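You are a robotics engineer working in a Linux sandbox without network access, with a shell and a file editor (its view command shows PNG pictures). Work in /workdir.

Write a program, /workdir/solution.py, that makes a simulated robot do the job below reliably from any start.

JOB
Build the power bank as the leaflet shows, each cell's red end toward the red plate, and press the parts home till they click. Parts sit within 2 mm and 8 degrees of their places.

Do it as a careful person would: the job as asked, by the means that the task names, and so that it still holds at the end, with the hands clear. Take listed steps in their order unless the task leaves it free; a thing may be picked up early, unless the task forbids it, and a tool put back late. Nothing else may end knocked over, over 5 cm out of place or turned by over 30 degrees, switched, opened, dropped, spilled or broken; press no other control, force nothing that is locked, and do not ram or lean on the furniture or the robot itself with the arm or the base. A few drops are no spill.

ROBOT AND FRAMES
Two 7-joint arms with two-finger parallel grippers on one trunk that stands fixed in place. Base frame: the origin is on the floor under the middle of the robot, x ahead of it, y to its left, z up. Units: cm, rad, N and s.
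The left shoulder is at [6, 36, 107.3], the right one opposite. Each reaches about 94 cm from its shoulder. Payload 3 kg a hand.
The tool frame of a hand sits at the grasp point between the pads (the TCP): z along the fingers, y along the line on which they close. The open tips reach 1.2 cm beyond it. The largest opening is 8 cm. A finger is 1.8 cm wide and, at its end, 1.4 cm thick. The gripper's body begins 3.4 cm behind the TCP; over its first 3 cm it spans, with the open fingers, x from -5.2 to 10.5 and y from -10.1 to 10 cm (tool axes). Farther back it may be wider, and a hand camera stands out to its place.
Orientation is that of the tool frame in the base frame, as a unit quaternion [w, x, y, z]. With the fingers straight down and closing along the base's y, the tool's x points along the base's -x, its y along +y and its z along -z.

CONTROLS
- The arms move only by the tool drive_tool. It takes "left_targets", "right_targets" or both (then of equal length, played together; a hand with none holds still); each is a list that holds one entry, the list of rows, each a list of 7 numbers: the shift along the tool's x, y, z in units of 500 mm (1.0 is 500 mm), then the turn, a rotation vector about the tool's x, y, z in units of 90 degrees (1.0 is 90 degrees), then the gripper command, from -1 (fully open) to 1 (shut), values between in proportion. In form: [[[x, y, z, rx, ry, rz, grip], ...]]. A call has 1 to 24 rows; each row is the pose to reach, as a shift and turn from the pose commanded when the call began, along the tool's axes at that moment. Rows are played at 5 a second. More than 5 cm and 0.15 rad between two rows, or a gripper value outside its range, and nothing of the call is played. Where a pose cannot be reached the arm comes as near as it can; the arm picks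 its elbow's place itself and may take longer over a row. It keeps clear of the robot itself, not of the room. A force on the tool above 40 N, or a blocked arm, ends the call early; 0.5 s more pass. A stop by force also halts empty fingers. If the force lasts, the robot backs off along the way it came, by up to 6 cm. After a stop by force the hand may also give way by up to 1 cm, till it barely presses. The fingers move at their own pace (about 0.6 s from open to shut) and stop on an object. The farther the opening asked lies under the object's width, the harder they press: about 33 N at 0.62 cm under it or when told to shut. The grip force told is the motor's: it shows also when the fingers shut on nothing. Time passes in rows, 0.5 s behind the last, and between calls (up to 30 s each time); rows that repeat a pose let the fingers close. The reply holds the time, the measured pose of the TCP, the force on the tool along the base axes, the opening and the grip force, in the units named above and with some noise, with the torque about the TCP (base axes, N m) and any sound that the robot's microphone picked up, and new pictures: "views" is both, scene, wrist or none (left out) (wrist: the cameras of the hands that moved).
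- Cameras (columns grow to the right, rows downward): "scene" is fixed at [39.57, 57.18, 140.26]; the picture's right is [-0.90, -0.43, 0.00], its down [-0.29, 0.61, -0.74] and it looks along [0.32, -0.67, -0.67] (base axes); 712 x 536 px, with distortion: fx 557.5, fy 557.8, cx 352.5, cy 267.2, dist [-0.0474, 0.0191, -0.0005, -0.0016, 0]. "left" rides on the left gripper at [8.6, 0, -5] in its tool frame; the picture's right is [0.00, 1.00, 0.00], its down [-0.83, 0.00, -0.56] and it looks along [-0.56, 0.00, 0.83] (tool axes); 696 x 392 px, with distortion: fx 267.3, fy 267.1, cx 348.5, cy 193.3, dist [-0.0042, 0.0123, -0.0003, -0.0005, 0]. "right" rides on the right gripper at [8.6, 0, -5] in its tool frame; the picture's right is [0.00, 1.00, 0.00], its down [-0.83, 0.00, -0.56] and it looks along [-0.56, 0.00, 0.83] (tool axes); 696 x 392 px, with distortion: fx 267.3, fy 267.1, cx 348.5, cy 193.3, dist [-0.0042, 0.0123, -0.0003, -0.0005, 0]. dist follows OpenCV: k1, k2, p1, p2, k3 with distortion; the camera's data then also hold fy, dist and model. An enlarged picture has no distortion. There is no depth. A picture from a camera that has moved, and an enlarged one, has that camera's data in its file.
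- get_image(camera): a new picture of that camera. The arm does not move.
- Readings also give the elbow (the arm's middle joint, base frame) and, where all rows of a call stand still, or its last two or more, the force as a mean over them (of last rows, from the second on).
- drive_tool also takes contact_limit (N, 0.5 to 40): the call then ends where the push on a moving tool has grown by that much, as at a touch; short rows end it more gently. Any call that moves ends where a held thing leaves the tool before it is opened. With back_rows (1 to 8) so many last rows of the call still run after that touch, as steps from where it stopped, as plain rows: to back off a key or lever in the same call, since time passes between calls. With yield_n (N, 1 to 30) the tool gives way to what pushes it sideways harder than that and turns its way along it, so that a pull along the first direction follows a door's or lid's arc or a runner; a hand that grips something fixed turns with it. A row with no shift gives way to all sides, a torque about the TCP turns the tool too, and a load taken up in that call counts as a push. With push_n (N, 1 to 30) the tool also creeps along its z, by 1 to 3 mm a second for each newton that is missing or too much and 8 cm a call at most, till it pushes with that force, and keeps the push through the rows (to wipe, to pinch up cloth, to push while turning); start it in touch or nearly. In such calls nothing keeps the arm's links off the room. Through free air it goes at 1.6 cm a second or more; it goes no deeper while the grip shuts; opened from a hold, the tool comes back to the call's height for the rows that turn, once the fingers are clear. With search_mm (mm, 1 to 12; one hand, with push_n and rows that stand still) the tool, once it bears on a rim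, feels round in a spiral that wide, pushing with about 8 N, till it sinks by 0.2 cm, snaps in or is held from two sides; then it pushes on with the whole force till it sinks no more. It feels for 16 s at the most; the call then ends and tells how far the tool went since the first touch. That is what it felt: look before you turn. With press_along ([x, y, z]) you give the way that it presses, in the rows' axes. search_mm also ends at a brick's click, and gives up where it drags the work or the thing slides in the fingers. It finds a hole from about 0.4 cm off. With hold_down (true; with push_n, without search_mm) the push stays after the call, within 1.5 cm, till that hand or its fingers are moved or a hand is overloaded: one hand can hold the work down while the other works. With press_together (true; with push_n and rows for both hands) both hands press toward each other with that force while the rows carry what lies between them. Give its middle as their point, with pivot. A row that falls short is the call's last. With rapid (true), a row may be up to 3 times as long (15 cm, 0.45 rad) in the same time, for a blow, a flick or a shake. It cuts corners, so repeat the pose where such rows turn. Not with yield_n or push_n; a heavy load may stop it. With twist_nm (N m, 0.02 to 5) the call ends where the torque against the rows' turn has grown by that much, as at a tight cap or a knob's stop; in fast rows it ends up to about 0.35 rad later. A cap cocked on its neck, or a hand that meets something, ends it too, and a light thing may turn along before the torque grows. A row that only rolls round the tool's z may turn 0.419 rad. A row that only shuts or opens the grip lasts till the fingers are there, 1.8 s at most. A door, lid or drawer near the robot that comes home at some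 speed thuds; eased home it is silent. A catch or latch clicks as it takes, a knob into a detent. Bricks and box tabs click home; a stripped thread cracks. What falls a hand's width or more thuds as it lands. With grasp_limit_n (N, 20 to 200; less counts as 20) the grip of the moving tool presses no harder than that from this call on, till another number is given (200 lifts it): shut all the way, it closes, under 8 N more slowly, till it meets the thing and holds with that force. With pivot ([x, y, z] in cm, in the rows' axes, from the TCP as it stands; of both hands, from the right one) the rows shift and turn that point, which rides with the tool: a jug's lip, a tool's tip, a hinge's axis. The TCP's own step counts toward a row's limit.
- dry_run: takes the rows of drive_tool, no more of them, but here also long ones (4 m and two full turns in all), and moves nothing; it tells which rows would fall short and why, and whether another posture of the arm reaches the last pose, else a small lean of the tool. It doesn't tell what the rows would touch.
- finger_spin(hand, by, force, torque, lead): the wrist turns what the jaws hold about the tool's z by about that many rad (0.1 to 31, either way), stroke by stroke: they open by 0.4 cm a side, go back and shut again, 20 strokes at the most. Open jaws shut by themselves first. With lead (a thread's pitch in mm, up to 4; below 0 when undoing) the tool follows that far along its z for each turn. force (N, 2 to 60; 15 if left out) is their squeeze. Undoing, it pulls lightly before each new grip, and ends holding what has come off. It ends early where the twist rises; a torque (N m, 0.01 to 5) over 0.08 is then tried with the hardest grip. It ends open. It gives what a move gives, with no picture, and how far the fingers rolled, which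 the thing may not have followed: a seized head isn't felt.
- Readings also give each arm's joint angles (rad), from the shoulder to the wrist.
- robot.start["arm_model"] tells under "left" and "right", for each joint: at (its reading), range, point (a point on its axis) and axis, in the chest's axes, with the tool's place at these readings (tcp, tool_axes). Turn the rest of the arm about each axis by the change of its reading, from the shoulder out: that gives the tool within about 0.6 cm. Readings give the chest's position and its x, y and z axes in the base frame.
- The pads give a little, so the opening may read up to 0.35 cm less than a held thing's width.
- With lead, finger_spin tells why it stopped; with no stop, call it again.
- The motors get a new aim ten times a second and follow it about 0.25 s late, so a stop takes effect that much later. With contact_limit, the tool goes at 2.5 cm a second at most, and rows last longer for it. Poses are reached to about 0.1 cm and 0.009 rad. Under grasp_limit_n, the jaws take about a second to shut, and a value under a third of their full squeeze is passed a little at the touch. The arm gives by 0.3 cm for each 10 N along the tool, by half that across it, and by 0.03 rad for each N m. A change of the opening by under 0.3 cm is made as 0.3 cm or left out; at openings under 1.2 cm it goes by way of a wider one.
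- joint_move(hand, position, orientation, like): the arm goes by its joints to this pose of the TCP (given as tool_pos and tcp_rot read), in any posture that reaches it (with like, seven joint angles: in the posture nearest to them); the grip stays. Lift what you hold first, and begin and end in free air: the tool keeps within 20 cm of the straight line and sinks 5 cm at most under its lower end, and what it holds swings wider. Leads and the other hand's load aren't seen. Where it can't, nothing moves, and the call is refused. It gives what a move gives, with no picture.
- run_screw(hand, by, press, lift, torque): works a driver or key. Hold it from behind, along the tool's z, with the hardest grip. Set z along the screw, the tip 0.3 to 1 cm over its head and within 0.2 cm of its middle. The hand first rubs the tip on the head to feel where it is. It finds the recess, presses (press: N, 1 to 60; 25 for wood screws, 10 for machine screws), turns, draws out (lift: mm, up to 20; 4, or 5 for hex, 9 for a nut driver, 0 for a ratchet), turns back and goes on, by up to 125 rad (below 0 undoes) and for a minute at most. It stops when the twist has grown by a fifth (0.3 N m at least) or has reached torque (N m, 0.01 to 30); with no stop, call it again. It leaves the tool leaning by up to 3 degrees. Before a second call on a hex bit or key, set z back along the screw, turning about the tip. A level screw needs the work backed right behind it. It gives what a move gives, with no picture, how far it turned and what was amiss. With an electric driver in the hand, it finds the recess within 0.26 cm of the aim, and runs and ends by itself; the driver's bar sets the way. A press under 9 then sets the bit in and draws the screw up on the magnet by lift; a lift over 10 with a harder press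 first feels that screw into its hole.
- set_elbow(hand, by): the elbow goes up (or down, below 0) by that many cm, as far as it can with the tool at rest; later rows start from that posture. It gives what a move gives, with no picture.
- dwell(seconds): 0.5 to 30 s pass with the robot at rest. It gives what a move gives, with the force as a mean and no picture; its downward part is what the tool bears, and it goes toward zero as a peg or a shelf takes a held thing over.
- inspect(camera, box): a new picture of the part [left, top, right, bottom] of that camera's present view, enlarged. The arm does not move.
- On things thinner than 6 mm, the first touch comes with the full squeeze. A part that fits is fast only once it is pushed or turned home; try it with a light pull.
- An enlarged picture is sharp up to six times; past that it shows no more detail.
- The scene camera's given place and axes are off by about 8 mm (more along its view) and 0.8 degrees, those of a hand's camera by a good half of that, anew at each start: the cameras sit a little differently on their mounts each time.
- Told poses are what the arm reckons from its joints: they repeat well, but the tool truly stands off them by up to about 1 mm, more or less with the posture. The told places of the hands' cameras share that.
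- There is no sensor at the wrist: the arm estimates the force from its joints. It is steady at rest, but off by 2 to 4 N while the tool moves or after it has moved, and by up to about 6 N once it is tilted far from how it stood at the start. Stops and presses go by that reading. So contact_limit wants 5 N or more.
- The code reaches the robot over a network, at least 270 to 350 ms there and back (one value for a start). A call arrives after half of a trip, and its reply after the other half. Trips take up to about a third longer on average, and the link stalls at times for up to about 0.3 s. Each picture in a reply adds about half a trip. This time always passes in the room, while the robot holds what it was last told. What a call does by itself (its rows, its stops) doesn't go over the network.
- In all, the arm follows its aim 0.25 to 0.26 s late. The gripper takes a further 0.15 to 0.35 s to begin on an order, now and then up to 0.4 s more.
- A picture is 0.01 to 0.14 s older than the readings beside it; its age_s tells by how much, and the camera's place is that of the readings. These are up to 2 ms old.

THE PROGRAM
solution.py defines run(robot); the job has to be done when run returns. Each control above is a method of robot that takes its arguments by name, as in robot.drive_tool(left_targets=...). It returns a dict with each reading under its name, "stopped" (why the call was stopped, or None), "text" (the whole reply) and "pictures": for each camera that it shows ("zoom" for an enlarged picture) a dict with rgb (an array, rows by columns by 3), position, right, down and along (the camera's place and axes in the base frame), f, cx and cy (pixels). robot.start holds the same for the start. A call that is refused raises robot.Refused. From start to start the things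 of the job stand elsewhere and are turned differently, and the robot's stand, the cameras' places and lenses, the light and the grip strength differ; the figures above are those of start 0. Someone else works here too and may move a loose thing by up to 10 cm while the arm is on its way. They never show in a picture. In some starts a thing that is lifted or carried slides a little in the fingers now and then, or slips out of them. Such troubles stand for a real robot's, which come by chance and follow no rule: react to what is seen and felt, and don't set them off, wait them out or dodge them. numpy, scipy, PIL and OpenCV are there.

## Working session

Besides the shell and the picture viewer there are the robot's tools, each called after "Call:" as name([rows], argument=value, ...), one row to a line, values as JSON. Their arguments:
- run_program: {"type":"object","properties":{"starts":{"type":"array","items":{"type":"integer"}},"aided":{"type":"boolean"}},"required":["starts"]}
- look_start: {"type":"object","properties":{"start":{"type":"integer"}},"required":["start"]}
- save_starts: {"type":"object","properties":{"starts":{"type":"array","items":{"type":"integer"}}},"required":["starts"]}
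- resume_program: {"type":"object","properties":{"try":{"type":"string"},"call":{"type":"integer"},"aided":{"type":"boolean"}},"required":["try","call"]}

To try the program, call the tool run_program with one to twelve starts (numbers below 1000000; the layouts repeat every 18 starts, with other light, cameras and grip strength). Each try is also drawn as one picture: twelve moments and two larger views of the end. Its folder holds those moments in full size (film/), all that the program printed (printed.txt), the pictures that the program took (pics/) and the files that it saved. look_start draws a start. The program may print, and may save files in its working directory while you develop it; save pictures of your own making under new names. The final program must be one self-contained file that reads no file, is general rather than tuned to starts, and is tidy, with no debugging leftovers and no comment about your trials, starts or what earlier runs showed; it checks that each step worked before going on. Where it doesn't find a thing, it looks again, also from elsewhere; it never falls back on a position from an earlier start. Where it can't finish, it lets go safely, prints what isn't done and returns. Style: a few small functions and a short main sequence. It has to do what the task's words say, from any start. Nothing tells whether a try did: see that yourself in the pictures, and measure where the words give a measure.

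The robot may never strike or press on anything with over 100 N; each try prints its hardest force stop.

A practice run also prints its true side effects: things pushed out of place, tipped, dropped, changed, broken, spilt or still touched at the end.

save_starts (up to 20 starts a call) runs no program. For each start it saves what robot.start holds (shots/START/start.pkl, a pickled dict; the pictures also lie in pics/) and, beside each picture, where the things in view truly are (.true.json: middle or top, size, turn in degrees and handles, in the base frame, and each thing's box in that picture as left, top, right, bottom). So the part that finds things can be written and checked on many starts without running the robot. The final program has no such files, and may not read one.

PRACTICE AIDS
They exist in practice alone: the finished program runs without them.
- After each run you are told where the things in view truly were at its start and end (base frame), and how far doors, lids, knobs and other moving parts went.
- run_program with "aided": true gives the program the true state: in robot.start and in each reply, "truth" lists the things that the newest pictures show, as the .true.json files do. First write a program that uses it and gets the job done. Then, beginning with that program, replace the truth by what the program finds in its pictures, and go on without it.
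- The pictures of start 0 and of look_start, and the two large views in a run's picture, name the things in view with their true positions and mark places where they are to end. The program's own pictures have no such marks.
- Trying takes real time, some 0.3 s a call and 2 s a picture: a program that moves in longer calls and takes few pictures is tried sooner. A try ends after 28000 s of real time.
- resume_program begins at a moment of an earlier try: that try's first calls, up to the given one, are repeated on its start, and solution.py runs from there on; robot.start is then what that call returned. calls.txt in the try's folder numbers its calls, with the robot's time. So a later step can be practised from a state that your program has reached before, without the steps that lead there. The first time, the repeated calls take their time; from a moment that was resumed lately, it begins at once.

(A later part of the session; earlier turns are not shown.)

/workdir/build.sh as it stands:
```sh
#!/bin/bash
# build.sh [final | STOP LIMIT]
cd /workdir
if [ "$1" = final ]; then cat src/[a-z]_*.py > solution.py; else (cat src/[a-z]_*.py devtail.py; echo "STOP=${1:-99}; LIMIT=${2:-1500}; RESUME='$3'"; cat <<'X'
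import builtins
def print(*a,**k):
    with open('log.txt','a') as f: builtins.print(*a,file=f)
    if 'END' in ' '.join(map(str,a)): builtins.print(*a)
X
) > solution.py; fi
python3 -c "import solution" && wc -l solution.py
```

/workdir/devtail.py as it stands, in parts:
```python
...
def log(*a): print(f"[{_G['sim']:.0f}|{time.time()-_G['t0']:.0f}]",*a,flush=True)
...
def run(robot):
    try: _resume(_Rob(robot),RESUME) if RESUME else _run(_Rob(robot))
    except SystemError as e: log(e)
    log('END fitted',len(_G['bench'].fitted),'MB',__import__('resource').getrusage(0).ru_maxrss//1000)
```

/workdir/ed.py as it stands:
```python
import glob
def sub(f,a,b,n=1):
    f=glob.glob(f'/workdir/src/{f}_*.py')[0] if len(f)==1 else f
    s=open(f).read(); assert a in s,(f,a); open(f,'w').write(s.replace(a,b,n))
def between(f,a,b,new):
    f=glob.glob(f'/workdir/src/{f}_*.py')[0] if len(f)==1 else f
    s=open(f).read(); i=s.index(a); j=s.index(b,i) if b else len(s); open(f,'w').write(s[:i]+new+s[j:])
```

Call:
run_program(starts=[104,105,85,91,101,106,107,108,116,120], aided=true)

```text
start 104: the program crashed; ended at 121 s after 65 calls; force stops 0; side effects: none; picture: runs/021_start104/film.png
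truly, at the start (base frame, cm): power bank case middle [64.8, 9.9, 74.3], turned -84.0 degrees; minus plate middle [70.2, 34.3, 75.2], turned -84.0 degrees; plus plate middle [70.7, 30.2, 75.2], turned -84.0 degrees; minus plate middle [71.1, 26.0, 75.2], turned -84.0 degrees; cell cradle middle [72.1, 19.5, 74.4], turned -87.0 degrees; lithium cell middle [45.2, 35.3, 75.1], turned 146.0 degrees; lithium cell middle [57.2, 7.9, 74.8], turned -4.0 degrees; cell cradle middle [47.8, 11.6, 74.4], turned 102.0 degrees; lithium cell middle [77.8, 12.5, 74.8], turned 35.0 degrees; lithium cell middle [54.1, 17.2, 74.8], turned -55.0 degrees; control board middle [60.9, -7.4, 75.5], turned -85.0 degrees; cell clamp middle [55.6, 42.2, 74.5], turned -31.0 degrees; cell clamp middle [58.7, -0.7, 74.5], turned -77.0 degrees; charge meter middle [56.9, 3.0, 74.5], turned 5.0 degrees; switch block middle [63.4, 7.9, 74.6], turned -174.0 degrees; power bank lid middle [50.8, -6.7, 74.8], turned -74.0 degrees
truly, at the end (base frame, cm): power bank case middle [64.8, 9.9, 74.3], turned -84.0 degrees; minus plate middle [70.2, 34.3, 75.2], turned -84.0 degrees; plus plate middle [70.7, 30.2, 75.2], turned -84.0 degrees; minus plate middle [71.1, 26.0, 75.2], turned -84.0 degrees; cell cradle middle [72.1, 19.5, 74.4], turned -87.0 degrees; lithium cell middle [45.2, 35.3, 75.1], turned 146.0 degrees; lithium cell middle [57.2, 7.9, 74.8], turned -4.0 degrees; cell cradle middle [47.8, 11.6, 74.4], turned 102.0 degrees; lithium cell middle [77.8, 12.5, 74.8], turned 35.0 degrees; lithium cell middle [54.1, 17.2, 74.8], turned -55.0 degrees; control board middle [60.9, -7.4, 75.5], turned -85.0 degrees; cell clamp middle [55.6, 42.2, 74.5], turned -31.0 degrees; cell clamp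 middle [58.7, -0.7, 74.5], turned -77.0 degrees; charge meter middle [56.9, 3.0, 74.5], turned 5.0 degrees; switch block middle [63.4, 7.9, 74.6], turned -174.0 degrees; power bank lid middle [50.8, -6.7, 74.8], turned -74.0 degrees
Traceback (most recent call last):
  File "solution.py", line 1267, in <genexpr>
    if not convincing(thing) or all(shows_through(each, thing, bench.assembly_shape(), bench.case.pose) for each in pictures):
                                    ~~~~~~~~~~~~~^^^^^^^^^^^^^^^^^^^^^^^^^^^^^^^^^^^^^^^^^^^^^^^^^^^^^^
  File "solution.py", line 829, in shows_through
    pose = locate(picture, shape, pose, KNOWN)
  File "solution.py", line 1535, in locate
    if sys._getframe(1).f_code.co_name!='case_in': _rec('pick',[picture],next(k.name for k in STEPS if k.shape is shape),pose,q,rate(picture,shape,q))
                                                                         ~~~~^^^^^^^^^^^^^^^^^^^^^^^^^^^^^^^^^^^^^^^^^^^
StopIteration

The above exception was the direct cause of the following exception:

Traceback (most recent call last):
  File "solution.py", line 1599, in run
    try: _resume(_Rob(robot),RESUME) if RESUME else _run(_Rob(robot))
                                                    ~~~~^^^^^^^^^^^^^
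  File "solution.py", line 1475, in run
    persist(bench, fit_part, kind, seat)
    ~~~~~~~^^^^^^^^^^^^^^^^^^^^^^^^^^^^^
  File "solution.py", line 1460, in persist
    return step(bench, *arguments)
  File "solution.py", line 1578, in fit_part
    return _fit(bench,kind,seat)
  File "solution.py", line 1447, in fit_part
    thing = next_thing(bench, kind, seat)
  File "solution.py", line 1279, in next_thing
    if things and examine(bench, things[0]):
                  ~~~~~~~^^^^^^^^^^^^^^^^^^
  File "solution.py", line 1552, in examine
    b=thing.pose; s=thing.score; ok=_examine(bench,thing,*a); _rec(f'examine({s:.2f}) up={thing.pose[2,:3]}',_G['look'],thing.kind.name,b,thing.pose,thing.score); return ok
                                    ~~~~~~~~^^^^^^^^^^^^^^^^
  File "solution.py", line 1267, in examine
    if not convincing(thing) or all(shows_through(each, thing, bench.assembly_shape(), bench.case.pose) for each in pictures):
                                ~~~^^^^^^^^^^^^^^^^^^^^^^^^^^^^^^^^^^^^^^^^^^^^^^^^^^^^^^^^^^^^^^^^^^^^^^^^^^^^^^^^^^^^^^^^^^
RuntimeError: generator raised StopIteration

start 105: the program crashed; ended at 121 s after 64 calls; force stops 0; side effects: none; picture: runs/021_start105/film.png
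truly, at the start (base frame, cm): power bank case middle [67.3, 0.5, 75.2], turned -93.0 degrees; minus plate middle [76.6, 23.7, 76.1], turned -93.0 degrees; plus plate middle [76.3, 19.5, 76.1], turned -93.0 degrees; minus plate middle [76.1, 15.3, 76.1], turned -93.0 degrees; cell cradle middle [81.5, 1.1, 75.3], turned -43.0 degrees; lithium cell middle [65.5, 33.5, 75.7], turned 28.0 degrees; lithium cell middle [55.2, 15.8, 76.1], turned 111.0 degrees; cell cradle middle [57.9, 4.9, 75.3], turned 133.0 degrees; lithium cell middle [53.0, 25.7, 76.1], turned -47.0 degrees; lithium cell middle [50.3, 7.5, 75.7], turned 41.0 degrees; control board middle [66.6, -17.0, 76.4], turned -84.0 degrees; cell clamp middle [74.6, 6.8, 75.3], turned -119.0 degrees; cell clamp middle [74.4, -6.5, 75.3], turned 173.0 degrees; charge meter middle [69.6, 14.5, 75.8], turned -111.0 degrees; switch block middle [55.9, 8.2, 75.3], turned 178.0 degrees; power bank lid middle [52.7, -10.4, 75.7], turned -102.0 degrees
truly, at the end (base frame, cm): power bank case middle [67.3, 0.5, 75.2], turned -93.0 degrees; minus plate middle [76.6, 23.7, 76.1], turned -93.0 degrees; plus plate middle [76.3, 19.5, 76.1], turned -93.0 degrees; minus plate middle [76.1, 15.3, 76.1], turned -93.0 degrees; cell cradle middle [81.5, 1.1, 75.3], turned -43.0 degrees; lithium cell middle [65.5, 33.5, 75.7], turned 28.0 degrees; lithium cell middle [55.2, 15.8, 76.1], turned 111.0 degrees; cell cradle middle [57.9, 4.9, 75.3], turned 133.0 degrees; lithium cell middle [53.0, 25.7, 76.1], turned -47.0 degrees; lithium cell middle [50.3, 7.5, 75.7], turned 41.0 degrees; control board middle [66.6, -17.0, 76.4], turned -84.0 degrees; cell clamp middle [74.6, 6.8, 75.3], turned -119.0 degrees; cell clamp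 middle [74.4, -6.5, 75.3], turned 173.0 degrees; charge meter middle [69.6, 14.5, 75.8], turned -111.0 degrees; switch block middle [55.9, 8.2, 75.3], turned 178.0 degrees; power bank lid middle [52.7, -10.4, 75.7], turned -102.0 degrees
Traceback (most recent call last):
  File "solution.py", line 1267, in <genexpr>
    if not convincing(thing) or all(shows_through(each, thing, bench.assembly_shape(), bench.case.pose) for each in pictures):
                                    ~~~~~~~~~~~~~^^^^^^^^^^^^^^^^^^^^^^^^^^^^^^^^^^^^^^^^^^^^^^^^^^^^^^
  File "solution.py", line 829, in shows_through
    pose = locate(picture, shape, pose, KNOWN)
  File "solution.py", line 1535, in locate
    if sys._getframe(1).f_code.co_name!='case_in': _rec('pick',[picture],next(k.name for k in STEPS if k.shape is shape),pose,q,rate(picture,shape,q))
                                                                         ~~~~^^^^^^^^^^^^^^^^^^^^^^^^^^^^^^^^^^^^^^^^^^^
StopIteration

The above exception was the direct cause of the following exception:

Traceback (most recent call last):
  File "solution.py", line 1599, in run
    try: _resume(_Rob(robot),RESUME) if RESUME else _run(_Rob(robot))
                                                    ~~~~^^^^^^^^^^^^^
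  File "solution.py", line 1475, in run
    persist(bench, fit_part, kind, seat)
    ~~~~~~~^^^^^^^^^^^^^^^^^^^^^^^^^^^^^
  File "solution.py", line 1460, in persist
    return step(bench, *arguments)
  File "solution.py", line 1578, in fit_part
    return _fit(bench,kind,seat)
  File "solution.py", line 1447, in fit_part
    thing = next_thing(bench, kind, seat)
  File "solution.py", line 1279, in next_thing
    if things and examine(bench, things[0]):
                  ~~~~~~~^^^^^^^^^^^^^^^^^^
  File "solution.py", line 1552, in examine
    b=thing.pose; s=thing.score; ok=_examine(bench,thing,*a); _rec(f'examine({s:.2f}) up={thing.pose[2,:3]}',_G['look'],thing.kind.name,b,thing.pose,thing.score); return ok
                                    ~~~~~~~~^^^^^^^^^^^^^^^^
  File "solution.py", line 1267, in examine
    if not convincing(thing) or all(shows_through(each, thing, bench.assembly_shape(), bench.case.pose) for each in pictures):
                                ~~~^^^^^^^^^^^^^^^^^^^^^^^^^^^^^^^^^^^^^^^^^^^^^^^^^^^^^^^^^^^^^^^^^^^^^^^^^^^^^^^^^^^^^^^^^^
RuntimeError: generator raised StopIteration

start 85: the program crashed; ended at 119 s after 65 calls; force stops 0; side effects: none; picture: runs/021_start85/film.png
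truly, at the start (base frame, cm): power bank case middle [67.5, 3.5, 73.8], turned -92.0 degrees; minus plate middle [76.6, 27.0, 74.7], turned -92.0 degrees; plus plate middle [76.4, 22.8, 74.7], turned -92.0 degrees; minus plate middle [76.3, 18.6, 74.7], turned -92.0 degrees; cell cradle middle [79.6, -1.5, 73.9], turned 123.0 degrees; lithium cell middle [74.4, 12.1, 74.3], turned 7.0 degrees; lithium cell middle [63.5, 37.4, 74.3], turned 13.0 degrees; cell cradle middle [59.6, -3.4, 73.9], turned -126.0 degrees; lithium cell middle [71.8, 39.8, 74.3], turned 77.0 degrees; lithium cell middle [73.5, 30.9, 74.3], turned -175.0 degrees; control board middle [62.1, -13.2, 75.0], turned -99.0 degrees; cell clamp middle [84.7, 15.2, 73.9], turned 98.0 degrees; cell clamp middle [79.6, 6.5, 73.9], turned 81.0 degrees; charge meter middle [73.1, -3.7, 74.0], turned 55.0 degrees; switch block middle [67.7, 7.6, 74.1], turned 164.0 degrees; power bank lid middle [50.8, -6.4, 74.3], turned -94.0 degrees
truly, at the end (base frame, cm): power bank case middle [67.5, 3.5, 73.8], turned -92.0 degrees; minus plate middle [76.6, 27.0, 74.7], turned -92.0 degrees; plus plate middle [76.4, 22.8, 74.7], turned -92.0 degrees; minus plate middle [76.3, 18.6, 74.7], turned -92.0 degrees; cell cradle middle [79.6, -1.5, 73.9], turned 123.0 degrees; lithium cell middle [74.4, 12.1, 74.3], turned 7.0 degrees; lithium cell middle [63.5, 37.4, 74.3], turned 13.0 degrees; cell cradle middle [59.6, -3.4, 73.9], turned -126.0 degrees; lithium cell middle [71.8, 39.8, 74.3], turned 77.0 degrees; lithium cell middle [73.5, 30.9, 74.3], turned -175.0 degrees; control board middle [62.1, -13.2, 75.0], turned -99.0 degrees; cell clamp middle [84.7, 15.2, 73.9], turned 98.0 degrees; cell clamp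 middle [79.6, 6.5, 73.9], turned 81.0 degrees; charge meter middle [73.1, -3.7, 74.0], turned 55.0 degrees; switch block middle [67.7, 7.6, 74.1], turned 164.0 degrees; power bank lid middle [50.8, -6.4, 74.3], turned -94.0 degrees
Traceback (most recent call last):
  File "solution.py", line 1267, in <genexpr>
    if not convincing(thing) or all(shows_through(each, thing, bench.assembly_shape(), bench.case.pose) for each in pictures):
                                    ~~~~~~~~~~~~~^^^^^^^^^^^^^^^^^^^^^^^^^^^^^^^^^^^^^^^^^^^^^^^^^^^^^^
  File "solution.py", line 829, in shows_through
    pose = locate(picture, shape, pose, KNOWN)
  File "solution.py", line 1535, in locate
    if sys._getframe(1).f_code.co_name!='case_in': _rec('pick',[picture],next(k.name for k in STEPS if k.shape is shape),pose,q,rate(picture,shape,q))
                                                                         ~~~~^^^^^^^^^^^^^^^^^^^^^^^^^^^^^^^^^^^^^^^^^^^
StopIteration

The above exception was the direct cause of the following exception:

Traceback (most recent call last):
  File "solution.py", line 1599, in run
    try: _resume(_Rob(robot),RESUME) if RESUME else _run(_Rob(robot))
                                                    ~~~~^^^^^^^^^^^^^
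  File "solution.py", line 1475, in run
    persist(bench, fit_part, kind, seat)
    ~~~~~~~^^^^^^^^^^^^^^^^^^^^^^^^^^^^^
  File "solution.py", line 1460, in persist
    return step(bench, *arguments)
  File "solution.py", line 1578, in fit_part
    return _fit(bench,kind,seat)
  File "solution.py", line 1447, in fit_part
    thing = next_thing(bench, kind, seat)
  File "solution.py", line 1279, in next_thing
    if things and examine(bench, things[0]):
                  ~~~~~~~^^^^^^^^^^^^^^^^^^
  File "solution.py", line 1552, in examine
    b=thing.pose; s=thing.score; ok=_examine(bench,thing,*a); _rec(f'examine({s:.2f}) up={thing.pose[2,:3]}',_G['look'],thing.kind.name,b,thing.pose,thing.score); return ok
                                    ~~~~~~~~^^^^^^^^^^^^^^^^
  File "solution.py", line 1267, in examine
    if not convincing(thing) or all(shows_through(each, thing, bench.assembly_shape(), bench.case.pose) for each in pictures):
                                ~~~^^^^^^^^^^^^^^^^^^^^^^^^^^^^^^^^^^^^^^^^^^^^^^^^^^^^^^^^^^^^^^^^^^^^^^^^^^^^^^^^^^^^^^^^^^
RuntimeError: generator raised StopIteration

start 91: the program crashed; ended at 117 s after 64 calls; force stops 0; side effects: none; picture: runs/021_start91/film.png
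truly, at the start (base frame, cm): power bank case middle [69.6, -3.8, 73.7], turned -92.0 degrees; minus plate middle [79.2, 20.3, 74.6], turned -96.0 degrees; plus plate middle [78.8, 16.2, 74.6], turned -96.0 degrees; minus plate middle [78.3, 12.0, 74.6], turned -96.0 degrees; cell cradle middle [60.8, -0.2, 73.8], turned -16.0 degrees; lithium cell middle [77.1, 0.7, 74.2], turned -78.0 degrees; lithium cell middle [80.7, 32.5, 74.2], turned -105.0 degrees; cell cradle middle [53.5, -0.7, 73.8], turned 177.0 degrees; lithium cell middle [56.3, 29.5, 74.2], turned 18.0 degrees; lithium cell middle [65.3, 28.8, 74.2], turned -99.0 degrees; control board middle [61.9, -19.0, 74.9], turned -93.0 degrees; cell clamp middle [84.9, 8.6, 73.8], turned 179.0 degrees; cell clamp middle [79.4, -10.9, 73.8], turned 14.0 degrees; charge meter middle [51.2, 6.5, 73.9], turned -176.0 degrees; switch block middle [62.0, -6.2, 73.8], turned 85.0 degrees; power bank lid middle [49.4, -17.8, 74.2], turned 89.0 degrees
truly, at the end (base frame, cm): power bank case middle [69.6, -3.8, 73.7], turned -92.0 degrees; minus plate middle [79.2, 20.3, 74.6], turned -96.0 degrees; plus plate middle [78.8, 16.2, 74.6], turned -96.0 degrees; minus plate middle [78.3, 12.0, 74.6], turned -96.0 degrees; cell cradle middle [60.8, -0.2, 73.8], turned -16.0 degrees; lithium cell middle [77.1, 0.7, 74.2], turned -78.0 degrees; lithium cell middle [80.7, 32.5, 74.2], turned -105.0 degrees; cell cradle middle [53.5, -0.7, 73.8], turned 177.0 degrees; lithium cell middle [56.3, 29.5, 74.2], turned 18.0 degrees; lithium cell middle [65.3, 28.8, 74.2], turned -99.0 degrees; control board middle [61.9, -19.0, 74.9], turned -93.0 degrees; cell clamp middle [84.9, 8.6, 73.8], turned 179.0 degrees; cell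 clamp middle [79.4, -10.9, 73.8], turned 14.0 degrees; charge meter middle [51.2, 6.5, 73.9], turned -176.0 degrees; switch block middle [62.0, -6.2, 73.8], turned 85.0 degrees; power bank lid middle [49.4, -17.8, 74.2], turned 89.0 degrees
Traceback (most recent call last):
  File "solution.py", line 1267, in <genexpr>
    if not convincing(thing) or all(shows_through(each, thing, bench.assembly_shape(), bench.case.pose) for each in pictures):
                                    ~~~~~~~~~~~~~^^^^^^^^^^^^^^^^^^^^^^^^^^^^^^^^^^^^^^^^^^^^^^^^^^^^^^
  File "solution.py", line 829, in shows_through
    pose = locate(picture, shape, pose, KNOWN)
  File "solution.py", line 1535, in locate
    if sys._getframe(1).f_code.co_name!='case_in': _rec('pick',[picture],next(k.name for k in STEPS if k.shape is shape),pose,q,rate(picture,shape,q))
                                                                         ~~~~^^^^^^^^^^^^^^^^^^^^^^^^^^^^^^^^^^^^^^^^^^^
StopIteration

The above exception was the direct cause of the following exception:

Traceback (most recent call last):
  File "solution.py", line 1599, in run
    try: _resume(_Rob(robot),RESUME) if RESUME else _run(_Rob(robot))
                                                    ~~~~^^^^^^^^^^^^^
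  File "solution.py", line 1475, in run
    persist(bench, fit_part, kind, seat)
    ~~~~~~~^^^^^^^^^^^^^^^^^^^^^^^^^^^^^
  File "solution.py", line 1460, in persist
    return step(bench, *arguments)
  File "solution.py", line 1578, in fit_part
    return _fit(bench,kind,seat)
  File "solution.py", line 1447, in fit_part
    thing = next_thing(bench, kind, seat)
  File "solution.py", line 1279, in next_thing
    if things and examine(bench, things[0]):
                  ~~~~~~~^^^^^^^^^^^^^^^^^^
  File "solution.py", line 1552, in examine
    b=thing.pose; s=thing.score; ok=_examine(bench,thing,*a); _rec(f'examine({s:.2f}) up={thing.pose[2,:3]}',_G['look'],thing.kind.name,b,thing.pose,thing.score); return ok
                                    ~~~~~~~~^^^^^^^^^^^^^^^^
  File "solution.py", line 1267, in examine
    if not convincing(thing) or all(shows_through(each, thing, bench.assembly_shape(), bench.case.pose) for each in pictures):
                                ~~~^^^^^^^^^^^^^^^^^^^^^^^^^^^^^^^^^^^^^^^^^^^^^^^^^^^^^^^^^^^^^^^^^^^^^^^^^^^^^^^^^^^^^^^^^^
RuntimeError: generator raised StopIteration

start 101: the program crashed; ended at 115 s after 64 calls; force stops 0; side effects: none; picture: runs/021_start101/film.png
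truly, at the start (base frame, cm): power bank case middle [69.1, -1.4, 75.1], turned -85.0 degrees; minus plate middle [74.8, 24.0, 76.1], turned -86.0 degrees; plus plate middle [75.1, 19.9, 76.1], turned -86.0 degrees; minus plate middle [75.4, 15.7, 76.1], turned -86.0 degrees; cell cradle middle [72.9, 36.1, 75.3], turned -49.0 degrees; lithium cell middle [60.5, 16.9, 76.1], turned 64.0 degrees; lithium cell middle [51.9, -1.3, 75.7], turned 132.0 degrees; cell cradle middle [60.6, -3.4, 75.3], turned -153.0 degrees; lithium cell middle [57.4, 26.3, 75.9], turned 49.0 degrees; lithium cell middle [85.4, 25.6, 75.7], turned 13.0 degrees; control board middle [66.7, -18.0, 76.4], turned -89.0 degrees; cell clamp middle [78.9, 2.5, 75.3], turned -173.0 degrees; cell clamp middle [60.0, 4.5, 75.3], turned -86.0 degrees; charge meter middle [61.7, -10.2, 75.4], turned 167.0 degrees; switch block middle [79.8, -24.5, 75.6], turned 43.0 degrees; power bank lid middle [54.8, -18.9, 75.7], turned -87.0 degrees
truly, at the end (base frame, cm): power bank case middle [69.1, -1.4, 75.1], turned -85.0 degrees; minus plate middle [74.8, 24.0, 76.1], turned -86.0 degrees; plus plate middle [75.1, 19.9, 76.1], turned -86.0 degrees; minus plate middle [75.4, 15.7, 76.1], turned -86.0 degrees; cell cradle middle [72.9, 36.1, 75.3], turned -49.0 degrees; lithium cell middle [60.5, 16.9, 76.1], turned 64.0 degrees; lithium cell middle [51.9, -1.3, 75.7], turned 132.0 degrees; cell cradle middle [60.6, -3.4, 75.3], turned -153.0 degrees; lithium cell middle [57.4, 26.3, 75.9], turned 49.0 degrees; lithium cell middle [85.4, 25.6, 75.7], turned 13.0 degrees; control board middle [66.7, -18.0, 76.4], turned -89.0 degrees; cell clamp middle [78.9, 2.5, 75.3], turned -173.0 degrees; cell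 clamp middle [60.0, 4.5, 75.3], turned -86.0 degrees; charge meter middle [61.7, -10.2, 75.4], turned 167.0 degrees; switch block middle [79.8, -24.5, 75.6], turned 43.0 degrees; power bank lid middle [54.8, -18.9, 75.7], turned -87.0 degrees
Traceback (most recent call last):
  File "solution.py", line 1267, in <genexpr>
    if not convincing(thing) or all(shows_through(each, thing, bench.assembly_shape(), bench.case.pose) for each in pictures):
                                    ~~~~~~~~~~~~~^^^^^^^^^^^^^^^^^^^^^^^^^^^^^^^^^^^^^^^^^^^^^^^^^^^^^^
  File "solution.py", line 829, in shows_through
    pose = locate(picture, shape, pose, KNOWN)
  File "solution.py", line 1535, in locate
    if sys._getframe(1).f_code.co_name!='case_in': _rec('pick',[picture],next(k.name for k in STEPS if k.shape is shape),pose,q,rate(picture,shape,q))
                                                                         ~~~~^^^^^^^^^^^^^^^^^^^^^^^^^^^^^^^^^^^^^^^^^^^
StopIteration

The above exception was the direct cause of the following exception:

Traceback (most recent call last):
  File "solution.py", line 1599, in run
    try: _resume(_Rob(robot),RESUME) if RESUME else _run(_Rob(robot))
                                                    ~~~~^^^^^^^^^^^^^
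  File "solution.py", line 1475, in run
    persist(bench, fit_part, kind, seat)
    ~~~~~~~^^^^^^^^^^^^^^^^^^^^^^^^^^^^^
  File "solution.py", line 1460, in persist
    return step(bench, *arguments)
  File "solution.py", line 1578, in fit_part
    return _fit(bench,kind,seat)
  File "solution.py", line 1447, in fit_part
    thing = next_thing(bench, kind, seat)
  File "solution.py", line 1279, in next_thing
    if things and examine(bench, things[0]):
                  ~~~~~~~^^^^^^^^^^^^^^^^^^
  File "solution.py", line 1552, in examine
    b=thing.pose; s=thing.score; ok=_examine(bench,thing,*a); _rec(f'examine({s:.2f}) up={thing.pose[2,:3]}',_G['look'],thing.kind.name,b,thing.pose,thing.score); return ok
                                    ~~~~~~~~^^^^^^^^^^^^^^^^
  File "solution.py", line 1267, in examine
    if not convincing(thing) or all(shows_through(each, thing, bench.assembly_shape(), bench.case.pose) for each in pictures):
                                ~~~^^^^^^^^^^^^^^^^^^^^^^^^^^^^^^^^^^^^^^^^^^^^^^^^^^^^^^^^^^^^^^^^^^^^^^^^^^^^^^^^^^^^^^^^^^
RuntimeError: generator raised StopIteration

start 106: the program crashed; ended at 121 s after 65 calls; force stops 0; side effects: none; picture: runs/021_start106/film.png
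truly, at the start (base frame, cm): power bank case middle [59.9, 6.6, 74.6], turned 18.0 degrees; minus plate middle [59.2, 23.9, 75.6], turned -88.0 degrees; plus plate middle [59.3, 19.7, 75.6], turned -88.0 degrees; minus plate middle [59.5, 15.5, 75.6], turned -88.0 degrees; cell cradle middle [39.5, 4.4, 74.7], turned 48.0 degrees; lithium cell middle [61.8, -2.1, 75.1], turned 6.0 degrees; lithium cell middle [60.0, -10.7, 75.1], turned -10.0 degrees; cell cradle middle [54.8, -4.8, 74.7], turned 5.0 degrees; lithium cell middle [36.7, -3.5, 75.1], turned -132.0 degrees; lithium cell middle [60.6, 33.5, 75.1], turned 160.0 degrees; control board middle [52.7, -21.8, 75.9], turned -85.0 degrees; cell clamp middle [46.1, -7.2, 74.8], turned -113.0 degrees; cell clamp middle [46.3, 7.0, 74.8], turned 96.0 degrees; charge meter middle [73.6, -23.9, 74.9], turned -32.0 degrees; switch block middle [44.2, 8.2, 74.7], turned -128.0 degrees; power bank lid middle [38.4, -17.6, 75.1], turned -91.0 degrees
truly, at the end (base frame, cm): power bank case middle [59.9, 6.6, 74.6], turned 18.0 degrees; minus plate middle [59.2, 23.9, 75.6], turned -88.0 degrees; plus plate middle [59.3, 19.7, 75.6], turned -88.0 degrees; minus plate middle [59.5, 15.5, 75.6], turned -88.0 degrees; cell cradle middle [39.5, 4.4, 74.7], turned 48.0 degrees; lithium cell middle [61.8, -2.1, 75.1], turned 6.0 degrees; lithium cell middle [60.0, -10.7, 75.1], turned -10.0 degrees; cell cradle middle [54.8, -4.8, 74.7], turned 5.0 degrees; lithium cell middle [36.7, -3.5, 75.1], turned -132.0 degrees; lithium cell middle [60.6, 33.5, 75.1], turned 160.0 degrees; control board middle [52.7, -21.8, 75.9], turned -85.0 degrees; cell clamp middle [46.1, -7.2, 74.8], turned -113.0 degrees; cell clamp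 middle [46.3, 7.0, 74.8], turned 96.0 degrees; charge meter middle [73.6, -23.9, 74.9], turned -32.0 degrees; switch block middle [44.2, 8.2, 74.7], turned -128.0 degrees; power bank lid middle [38.4, -17.6, 75.1], turned -91.0 degrees
Traceback (most recent call last):
  File "solution.py", line 1267, in <genexpr>
    if not convincing(thing) or all(shows_through(each, thing, bench.assembly_shape(), bench.case.pose) for each in pictures):
                                    ~~~~~~~~~~~~~^^^^^^^^^^^^^^^^^^^^^^^^^^^^^^^^^^^^^^^^^^^^^^^^^^^^^^
  File "solution.py", line 829, in shows_through
    pose = locate(picture, shape, pose, KNOWN)
  File "solution.py", line 1535, in locate
    if sys._getframe(1).f_code.co_name!='case_in': _rec('pick',[picture],next(k.name for k in STEPS if k.shape is shape),pose,q,rate(picture,shape,q))
                                                                         ~~~~^^^^^^^^^^^^^^^^^^^^^^^^^^^^^^^^^^^^^^^^^^^
StopIteration

The above exception was the direct cause of the following exception:

Traceback (most recent call last):
  File "solution.py", line 1599, in run
    try: _resume(_Rob(robot),RESUME) if RESUME else _run(_Rob(robot))
                                                    ~~~~^^^^^^^^^^^^^
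  File "solution.py", line 1475, in run
    persist(bench, fit_part, kind, seat)
    ~~~~~~~^^^^^^^^^^^^^^^^^^^^^^^^^^^^^
  File "solution.py", line 1460, in persist
    return step(bench, *arguments)
  File "solution.py", line 1578, in fit_part
    return _fit(bench,kind,seat)
  File "solution.py", line 1447, in fit_part
    thing = next_thing(bench, kind, seat)
  File "solution.py", line 1279, in next_thing
    if things and examine(bench, things[0]):
                  ~~~~~~~^^^^^^^^^^^^^^^^^^
  File "solution.py", line 1552, in examine
    b=thing.pose; s=thing.score; ok=_examine(bench,thing,*a); _rec(f'examine({s:.2f}) up={thing.pose[2,:3]}',_G['look'],thing.kind.name,b,thing.pose,thing.score); return ok
                                    ~~~~~~~~^^^^^^^^^^^^^^^^
  File "solution.py", line 1267, in examine
    if not convincing(thing) or all(shows_through(each, thing, bench.assembly_shape(), bench.case.pose) for each in pictures):
                                ~~~^^^^^^^^^^^^^^^^^^^^^^^^^^^^^^^^^^^^^^^^^^^^^^^^^^^^^^^^^^^^^^^^^^^^^^^^^^^^^^^^^^^^^^^^^^
RuntimeError: generator raised StopIteration

start 107: the program crashed; ended at 120 s after 64 calls; force stops 0; side effects: none; picture: runs/021_start107/film.png
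truly, at the start (base frame, cm): power bank case middle [68.5, 0.4, 75.2], turned -79.0 degrees; minus plate middle [76.5, 23.6, 76.1], turned -83.0 degrees; plus plate middle [77.0, 19.5, 76.1], turned -83.0 degrees; minus plate middle [77.5, 15.3, 76.1], turned -83.0 degrees; cell cradle middle [59.3, 3.1, 75.3], turned -84.0 degrees; lithium cell middle [49.5, 5.1, 75.7], turned 37.0 degrees; lithium cell middle [66.5, 35.3, 75.7], turned 76.0 degrees; cell cradle middle [79.3, 8.1, 75.3], turned 148.0 degrees; lithium cell middle [57.1, 29.5, 75.7], turned -48.0 degrees; lithium cell middle [85.2, 30.2, 75.7], turned 142.0 degrees; control board middle [70.0, -17.9, 76.4], turned -86.0 degrees; cell clamp middle [80.3, -2.1, 75.3], turned 15.0 degrees; cell clamp middle [75.8, -6.4, 75.3], turned 7.0 degrees; charge meter middle [54.4, -0.3, 75.4], turned 102.0 degrees; switch block middle [68.6, 5.5, 75.5], turned -8.0 degrees; power bank lid middle [55.5, -14.4, 75.7], turned -93.0 degrees
truly, at the end (base frame, cm): power bank case middle [68.5, 0.4, 75.2], turned -79.0 degrees; minus plate middle [76.5, 23.6, 76.1], turned -83.0 degrees; plus plate middle [77.0, 19.5, 76.1], turned -83.0 degrees; minus plate middle [77.5, 15.3, 76.1], turned -83.0 degrees; cell cradle middle [59.3, 3.1, 75.3], turned -84.0 degrees; lithium cell middle [49.5, 5.1, 75.7], turned 37.0 degrees; lithium cell middle [66.5, 35.3, 75.7], turned 76.0 degrees; cell cradle middle [79.3, 8.1, 75.3], turned 148.0 degrees; lithium cell middle [57.1, 29.5, 75.7], turned -48.0 degrees; lithium cell middle [85.2, 30.2, 75.7], turned 142.0 degrees; control board middle [70.0, -17.9, 76.4], turned -86.0 degrees; cell clamp middle [80.3, -2.1, 75.3], turned 15.0 degrees; cell clamp middle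 [75.8, -6.4, 75.3], turned 7.0 degrees; charge meter middle [54.4, -0.3, 75.4], turned 102.0 degrees; switch block middle [68.6, 5.5, 75.5], turned -8.0 degrees; power bank lid middle [55.5, -14.4, 75.7], turned -93.0 degrees
Traceback (most recent call last):
  File "solution.py", line 1267, in <genexpr>
    if not convincing(thing) or all(shows_through(each, thing, bench.assembly_shape(), bench.case.pose) for each in pictures):
                                    ~~~~~~~~~~~~~^^^^^^^^^^^^^^^^^^^^^^^^^^^^^^^^^^^^^^^^^^^^^^^^^^^^^^
  File "solution.py", line 829, in shows_through
    pose = locate(picture, shape, pose, KNOWN)
  File "solution.py", line 1535, in locate
    if sys._getframe(1).f_code.co_name!='case_in': _rec('pick',[picture],next(k.name for k in STEPS if k.shape is shape),pose,q,rate(picture,shape,q))
                                                                         ~~~~^^^^^^^^^^^^^^^^^^^^^^^^^^^^^^^^^^^^^^^^^^^
StopIteration

The above exception was the direct cause of the following exception:

Traceback (most recent call last):
  File "solution.py", line 1599, in run
    try: _resume(_Rob(robot),RESUME) if RESUME else _run(_Rob(robot))
                                                    ~~~~^^^^^^^^^^^^^
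  File "solution.py", line 1475, in run
    persist(bench, fit_part, kind, seat)
    ~~~~~~~^^^^^^^^^^^^^^^^^^^^^^^^^^^^^
  File "solution.py", line 1460, in persist
    return step(bench, *arguments)
  File "solution.py", line 1578, in fit_part
    return _fit(bench,kind,seat)
  File "solution.py", line 1447, in fit_part
    thing = next_thing(bench, kind, seat)
  File "solution.py", line 1279, in next_thing
    if things and examine(bench, things[0]):
                  ~~~~~~~^^^^^^^^^^^^^^^^^^
  File "solution.py", line 1552, in examine
    b=thing.pose; s=thing.score; ok=_examine(bench,thing,*a); _rec(f'examine({s:.2f}) up={thing.pose[2,:3]}',_G['look'],thing.kind.name,b,thing.pose,thing.score); return ok
                                    ~~~~~~~~^^^^^^^^^^^^^^^^
  File "solution.py", line 1267, in examine
    if not convincing(thing) or all(shows_through(each, thing, bench.assembly_shape(), bench.case.pose) for each in pictures):
                                ~~~^^^^^^^^^^^^^^^^^^^^^^^^^^^^^^^^^^^^^^^^^^^^^^^^^^^^^^^^^^^^^^^^^^^^^^^^^^^^^^^^^^^^^^^^^^
RuntimeError: generator raised StopIteration

start 108: the program crashed; ended at 158 s after 89 calls; force stops 0; side effects: none; picture: runs/021_start108/film.png
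truly, at the start (base frame, cm): power bank case middle [68.9, -12.4, 74.7], turned -95.0 degrees; minus plate middle [79.3, 13.7, 75.7], turned -96.0 degrees; plus plate middle [78.9, 9.6, 75.7], turned -96.0 degrees; minus plate middle [78.4, 5.4, 75.7], turned -96.0 degrees; cell cradle middle [80.3, -15.5, 74.9], turned 29.0 degrees; lithium cell middle [60.9, 25.6, 75.2], turned -127.0 degrees; lithium cell middle [53.8, 2.7, 75.2], turned 166.0 degrees; cell cradle middle [60.3, -14.8, 74.9], turned -79.0 degrees; lithium cell middle [88.8, 11.8, 75.2], turned 21.0 degrees; lithium cell middle [62.3, -2.2, 75.2], turned 29.0 degrees; control board middle [68.5, -27.6, 76.0], turned -98.0 degrees; cell clamp middle [85.8, -5.2, 74.9], turned 86.0 degrees; cell clamp middle [79.5, -3.6, 74.9], turned -156.0 degrees; charge meter middle [84.3, -33.5, 75.2], turned -8.0 degrees; switch block middle [82.4, -37.1, 75.2], turned -114.0 degrees; power bank lid middle [50.6, -21.0, 75.2], turned -108.0 degrees
truly, at the end (base frame, cm): power bank case middle [68.9, -12.4, 74.7], turned -95.0 degrees; minus plate middle [79.3, 13.7, 75.7], turned -96.0 degrees; plus plate middle [78.9, 9.6, 75.7], turned -96.0 degrees; minus plate middle [78.4, 5.4, 75.7], turned -96.0 degrees; cell cradle middle [80.3, -15.5, 74.9], turned 29.0 degrees; lithium cell middle [60.9, 25.6, 75.2], turned -127.0 degrees; lithium cell middle [53.8, 2.7, 75.2], turned 166.0 degrees; cell cradle middle [60.3, -14.8, 74.9], turned -79.0 degrees; lithium cell middle [88.8, 11.8, 75.2], turned 21.0 degrees; lithium cell middle [62.3, -2.2, 75.2], turned 29.0 degrees; control board middle [68.5, -27.6, 76.0], turned -98.0 degrees; cell clamp middle [85.8, -5.2, 74.9], turned 86.0 degrees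; cell clamp middle [79.5, -3.6, 74.9], turned -156.0 degrees; charge meter middle [84.3, -33.5, 75.2], turned -8.0 degrees; switch block middle [82.4, -37.1, 75.2], turned -114.0 degrees; power bank lid middle [50.6, -21.0, 75.2], turned -108.0 degrees
Traceback (most recent call last):
  File "solution.py", line 1267, in <genexpr>
    if not convincing(thing) or all(shows_through(each, thing, bench.assembly_shape(), bench.case.pose) for each in pictures):
                                    ~~~~~~~~~~~~~^^^^^^^^^^^^^^^^^^^^^^^^^^^^^^^^^^^^^^^^^^^^^^^^^^^^^^
  File "solution.py", line 829, in shows_through
    pose = locate(picture, shape, pose, KNOWN)
  File "solution.py", line 1535, in locate
    if sys._getframe(1).f_code.co_name!='case_in': _rec('pick',[picture],next(k.name for k in STEPS if k.shape is shape),pose,q,rate(picture,shape,q))
                                                                         ~~~~^^^^^^^^^^^^^^^^^^^^^^^^^^^^^^^^^^^^^^^^^^^
StopIteration

The above exception was the direct cause of the following exception:

Traceback (most recent call last):
  File "solution.py", line 1599, in run
    try: _resume(_Rob(robot),RESUME) if RESUME else _run(_Rob(robot))
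                                                    ~~~~^^^^^^^^^^^^^
  File "solution.py", line 1475, in run
    persist(bench, fit_part, kind, seat)
    ~~~~~~~^^^^^^^^^^^^^^^^^^^^^^^^^^^^^
  File "solution.py", line 1460, in persist
    return step(bench, *arguments)
  File "solution.py", line 1578, in fit_part
    return _fit(bench,kind,seat)
  File "solution.py", line 1447, in fit_part
    thing = next_thing(bench, kind, seat)
  File "solution.py", line 1279, in next_thing
    if things and examine(bench, things[0]):
                  ~~~~~~~^^^^^^^^^^^^^^^^^^
  File "solution.py", line 1552, in examine
    b=thing.pose; s=thing.score; ok=_examine(bench,thing,*a); _rec(f'examine({s:.2f}) up={thing.pose[2,:3]}',_G['look'],thing.kind.name,b,thing.pose,thing.score); return ok
                                    ~~~~~~~~^^^^^^^^^^^^^^^^
  File "solution.py", line 1267, in examine
    if not convincing(thing) or all(shows_through(each, thing, bench.assembly_shape(), bench.case.pose) for each in pictures):
                                ~~~^^^^^^^^^^^^^^^^^^^^^^^^^^^^^^^^^^^^^^^^^^^^^^^^^^^^^^^^^^^^^^^^^^^^^^^^^^^^^^^^^^^^^^^^^^
RuntimeError: generator raised StopIteration

start 116: the program crashed; ended at 124 s after 64 calls; force stops 0; side effects: none; picture: runs/021_start116/film.png
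truly, at the start (base frame, cm): power bank case middle [52.5, 10.9, 74.9], turned -93.0 degrees; minus plate middle [57.7, 34.1, 75.9], turned -88.0 degrees; plus plate middle [57.9, 30.0, 75.9], turned -88.0 degrees; minus plate middle [58.0, 25.8, 75.9], turned -88.0 degrees; cell cradle middle [63.0, 3.6, 75.1], turned 0.0 degrees; lithium cell middle [60.4, 43.1, 75.4], turned 7.0 degrees; lithium cell middle [64.2, 18.2, 75.4], turned -123.0 degrees; cell cradle middle [41.9, 7.5, 75.1], turned -91.0 degrees; lithium cell middle [51.8, 45.8, 75.4], turned -78.0 degrees; lithium cell middle [36.0, 16.6, 75.4], turned 146.0 degrees; control board middle [50.5, -5.0, 76.2], turned -86.0 degrees; cell clamp middle [67.9, 6.9, 75.1], turned 169.0 degrees; cell clamp middle [61.2, 11.0, 75.1], turned -64.0 degrees; charge meter middle [54.3, -16.2, 75.2], turned -94.0 degrees; switch block middle [40.6, 7.4, 75.5], turned 0.0 degrees; power bank lid middle [37.6, -6.8, 75.4], turned -96.0 degrees
truly, at the end (base frame, cm): power bank case middle [52.5, 10.9, 74.9], turned -93.0 degrees; minus plate middle [57.7, 34.1, 75.9], turned -88.0 degrees; plus plate middle [57.9, 30.0, 75.9], turned -88.0 degrees; minus plate middle [58.0, 25.8, 75.9], turned -88.0 degrees; cell cradle middle [63.0, 3.6, 75.1], turned 0.0 degrees; lithium cell middle [60.4, 43.1, 75.4], turned 7.0 degrees; lithium cell middle [64.2, 18.2, 75.4], turned -123.0 degrees; cell cradle middle [41.9, 7.5, 75.1], turned -91.0 degrees; lithium cell middle [51.8, 45.8, 75.4], turned -78.0 degrees; lithium cell middle [36.0, 16.6, 75.4], turned 146.0 degrees; control board middle [50.5, -5.0, 76.2], turned -86.0 degrees; cell clamp middle [67.9, 6.9, 75.1], turned 169.0 degrees; cell clamp middle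 [61.2, 11.0, 75.1], turned -64.0 degrees; charge meter middle [54.3, -16.2, 75.2], turned -94.0 degrees; switch block middle [40.6, 7.4, 75.5], turned 0.0 degrees; power bank lid middle [37.6, -6.8, 75.4], turned -96.0 degrees
Traceback (most recent call last):
  File "solution.py", line 1267, in <genexpr>
    if not convincing(thing) or all(shows_through(each, thing, bench.assembly_shape(), bench.case.pose) for each in pictures):
                                    ~~~~~~~~~~~~~^^^^^^^^^^^^^^^^^^^^^^^^^^^^^^^^^^^^^^^^^^^^^^^^^^^^^^
  File "solution.py", line 829, in shows_through
    pose = locate(picture, shape, pose, KNOWN)
  File "solution.py", line 1535, in locate
    if sys._getframe(1).f_code.co_name!='case_in': _rec('pick',[picture],next(k.name for k in STEPS if k.shape is shape),pose,q,rate(picture,shape,q))
                                                                         ~~~~^^^^^^^^^^^^^^^^^^^^^^^^^^^^^^^^^^^^^^^^^^^
StopIteration

The above exception was the direct cause of the following exception:

Traceback (most recent call last):
  File "solution.py", line 1599, in run
    try: _resume(_Rob(robot),RESUME) if RESUME else _run(_Rob(robot))
                                                    ~~~~^^^^^^^^^^^^^
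  File "solution.py", line 1475, in run
    persist(bench, fit_part, kind, seat)
    ~~~~~~~^^^^^^^^^^^^^^^^^^^^^^^^^^^^^
  File "solution.py", line 1460, in persist
    return step(bench, *arguments)
  File "solution.py", line 1578, in fit_part
    return _fit(bench,kind,seat)
  File "solution.py", line 1447, in fit_part
    thing = next_thing(bench, kind, seat)
  File "solution.py", line 1279, in next_thing
    if things and examine(bench, things[0]):
                  ~~~~~~~^^^^^^^^^^^^^^^^^^
  File "solution.py", line 1552, in examine
    b=thing.pose; s=thing.score; ok=_examine(bench,thing,*a); _rec(f'examine({s:.2f}) up={thing.pose[2,:3]}',_G['look'],thing.kind.name,b,thing.pose,thing.score); return ok
                                    ~~~~~~~~^^^^^^^^^^^^^^^^
  File "solution.py", line 1267, in examine
    if not convincing(thing) or all(shows_through(each, thing, bench.assembly_shape(), bench.case.pose) for each in pictures):
                                ~~~^^^^^^^^^^^^^^^^^^^^^^^^^^^^^^^^^^^^^^^^^^^^^^^^^^^^^^^^^^^^^^^^^^^^^^^^^^^^^^^^^^^^^^^^^^
RuntimeError: generator raised StopIteration

start 120: the program crashed; ended at 124 s after 64 calls; force stops 0; side effects: none; picture: runs/021_start120/film.png
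truly, at the start (base frame, cm): power bank case middle [63.7, -2.9, 74.8], turned -90.0 degrees; minus plate middle [73.0, 19.9, 75.8], turned -90.0 degrees; plus plate middle [73.0, 15.7, 75.8], turned -90.0 degrees; minus plate middle [73.0, 11.5, 75.8], turned -90.0 degrees; cell cradle middle [54.5, 3.1, 74.9], turned 125.0 degrees; lithium cell middle [48.5, 18.2, 75.7], turned -135.0 degrees; lithium cell middle [59.6, 16.2, 75.7], turned -58.0 degrees; cell cradle middle [48.9, -4.5, 74.9], turned -16.0 degrees; lithium cell middle [64.1, 30.5, 75.3], turned 31.0 degrees; lithium cell middle [60.4, 23.7, 75.5], turned 40.0 degrees; control board middle [61.6, -24.1, 76.1], turned -99.0 degrees; cell clamp middle [73.0, -2.3, 75.0], turned 174.0 degrees; cell clamp middle [58.0, -16.0, 75.0], turned -133.0 degrees; charge meter middle [58.9, 9.6, 75.5], turned -127.0 degrees; switch block middle [65.6, -15.3, 74.9], turned -43.0 degrees; power bank lid middle [48.2, -18.8, 75.3], turned -92.0 degrees
truly, at the end (base frame, cm): power bank case middle [63.7, -2.9, 74.8], turned -90.0 degrees; minus plate middle [73.0, 19.9, 75.8], turned -90.0 degrees; plus plate middle [73.0, 15.7, 75.8], turned -90.0 degrees; minus plate middle [73.0, 11.5, 75.8], turned -90.0 degrees; cell cradle middle [54.5, 3.1, 74.9], turned 125.0 degrees; lithium cell middle [48.5, 18.2, 75.7], turned -135.0 degrees; lithium cell middle [59.6, 16.2, 75.7], turned -58.0 degrees; cell cradle middle [48.9, -4.5, 74.9], turned -16.0 degrees; lithium cell middle [64.1, 30.5, 75.3], turned 31.0 degrees; lithium cell middle [60.4, 23.7, 75.5], turned 40.0 degrees; control board middle [61.6, -24.1, 76.1], turned -99.0 degrees; cell clamp middle [73.0, -2.3, 75.0], turned 174.0 degrees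; cell clamp middle [58.0, -16.0, 75.0], turned -133.0 degrees; charge meter middle [58.9, 9.6, 75.5], turned -127.0 degrees; switch block middle [65.6, -15.3, 74.9], turned -43.0 degrees; power bank lid middle [48.2, -18.8, 75.3], turned -92.0 degrees
Traceback (most recent call last):
  File "solution.py", line 1267, in <genexpr>
    if not convincing(thing) or all(shows_through(each, thing, bench.assembly_shape(), bench.case.pose) for each in pictures):
                                    ~~~~~~~~~~~~~^^^^^^^^^^^^^^^^^^^^^^^^^^^^^^^^^^^^^^^^^^^^^^^^^^^^^^
  File "solution.py", line 829, in shows_through
    pose = locate(picture, shape, pose, KNOWN)
  File "solution.py", line 1535, in locate
    if sys._getframe(1).f_code.co_name!='case_in': _rec('pick',[picture],next(k.name for k in STEPS if k.shape is shape),pose,q,rate(picture,shape,q))
                                                                         ~~~~^^^^^^^^^^^^^^^^^^^^^^^^^^^^^^^^^^^^^^^^^^^
StopIteration

The above exception was the direct cause of the following exception:

Traceback (most recent call last):
  File "solution.py", line 1599, in run
    try: _resume(_Rob(robot),RESUME) if RESUME else _run(_Rob(robot))
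                                                    ~~~~^^^^^^^^^^^^^
  File "solution.py", line 1475, in run
    persist(bench, fit_part, kind, seat)
    ~~~~~~~^^^^^^^^^^^^^^^^^^^^^^^^^^^^^
  File "solution.py", line 1460, in persist
    return step(bench, *arguments)
  File "solution.py", line 1578, in fit_part
    return _fit(bench,kind,seat)
  File "solution.py", line 1447, in fit_part
    thing = next_thing(bench, kind, seat)
  File "solution.py", line 1279, in next_thing
    if things and examine(bench, things[0]):
                  ~~~~~~~^^^^^^^^^^^^^^^^^^
  File "solution.py", line 1552, in examine
    b=thing.pose; s=thing.score; ok=_examine(bench,thing,*a); _rec(f'examine({s:.2f}) up={thing.pose[2,:3]}',_G['look'],thing.kind.name,b,thing.pose,thing.score); return ok
                                    ~~~~~~~~^^^^^^^^^^^^^^^^
  File "solution.py", line 1267, in examine
    if not convincing(thing) or all(shows_through(each, thing, bench.assembly_shape(), bench.case.pose) for each in pictures):
                                ~~~^^^^^^^^^^^^^^^^^^^^^^^^^^^^^^^^^^^^^^^^^^^^^^^^^^^^^^^^^^^^^^^^^^^^^^^^^^^^^^^^^^^^^^^^^^
RuntimeError: generator raised StopIteration
```

```bash
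cd /workdir && python3 - <<'EOF'
from ed import *
sub('devtail.py',"co_name!='case_in'","co_name=='pick'")
sub('devtail.py',"    except SystemError as e: log(e)\n","    except SystemError as e: log(e)\n    except Exception as e: log(__import__('traceback').format_exc()); log('END CRASH',repr(e)[:80])\n")
EOF
./build.sh 99 4500; rm -rf runs/021_*; df -h /workdir | tail -1; grep -h Trying runs/02[1]*/log.txt 2>/dev/null
```

```text
1607 solution.py
/dev/vda        252G  6.8G   75G   9% /
```

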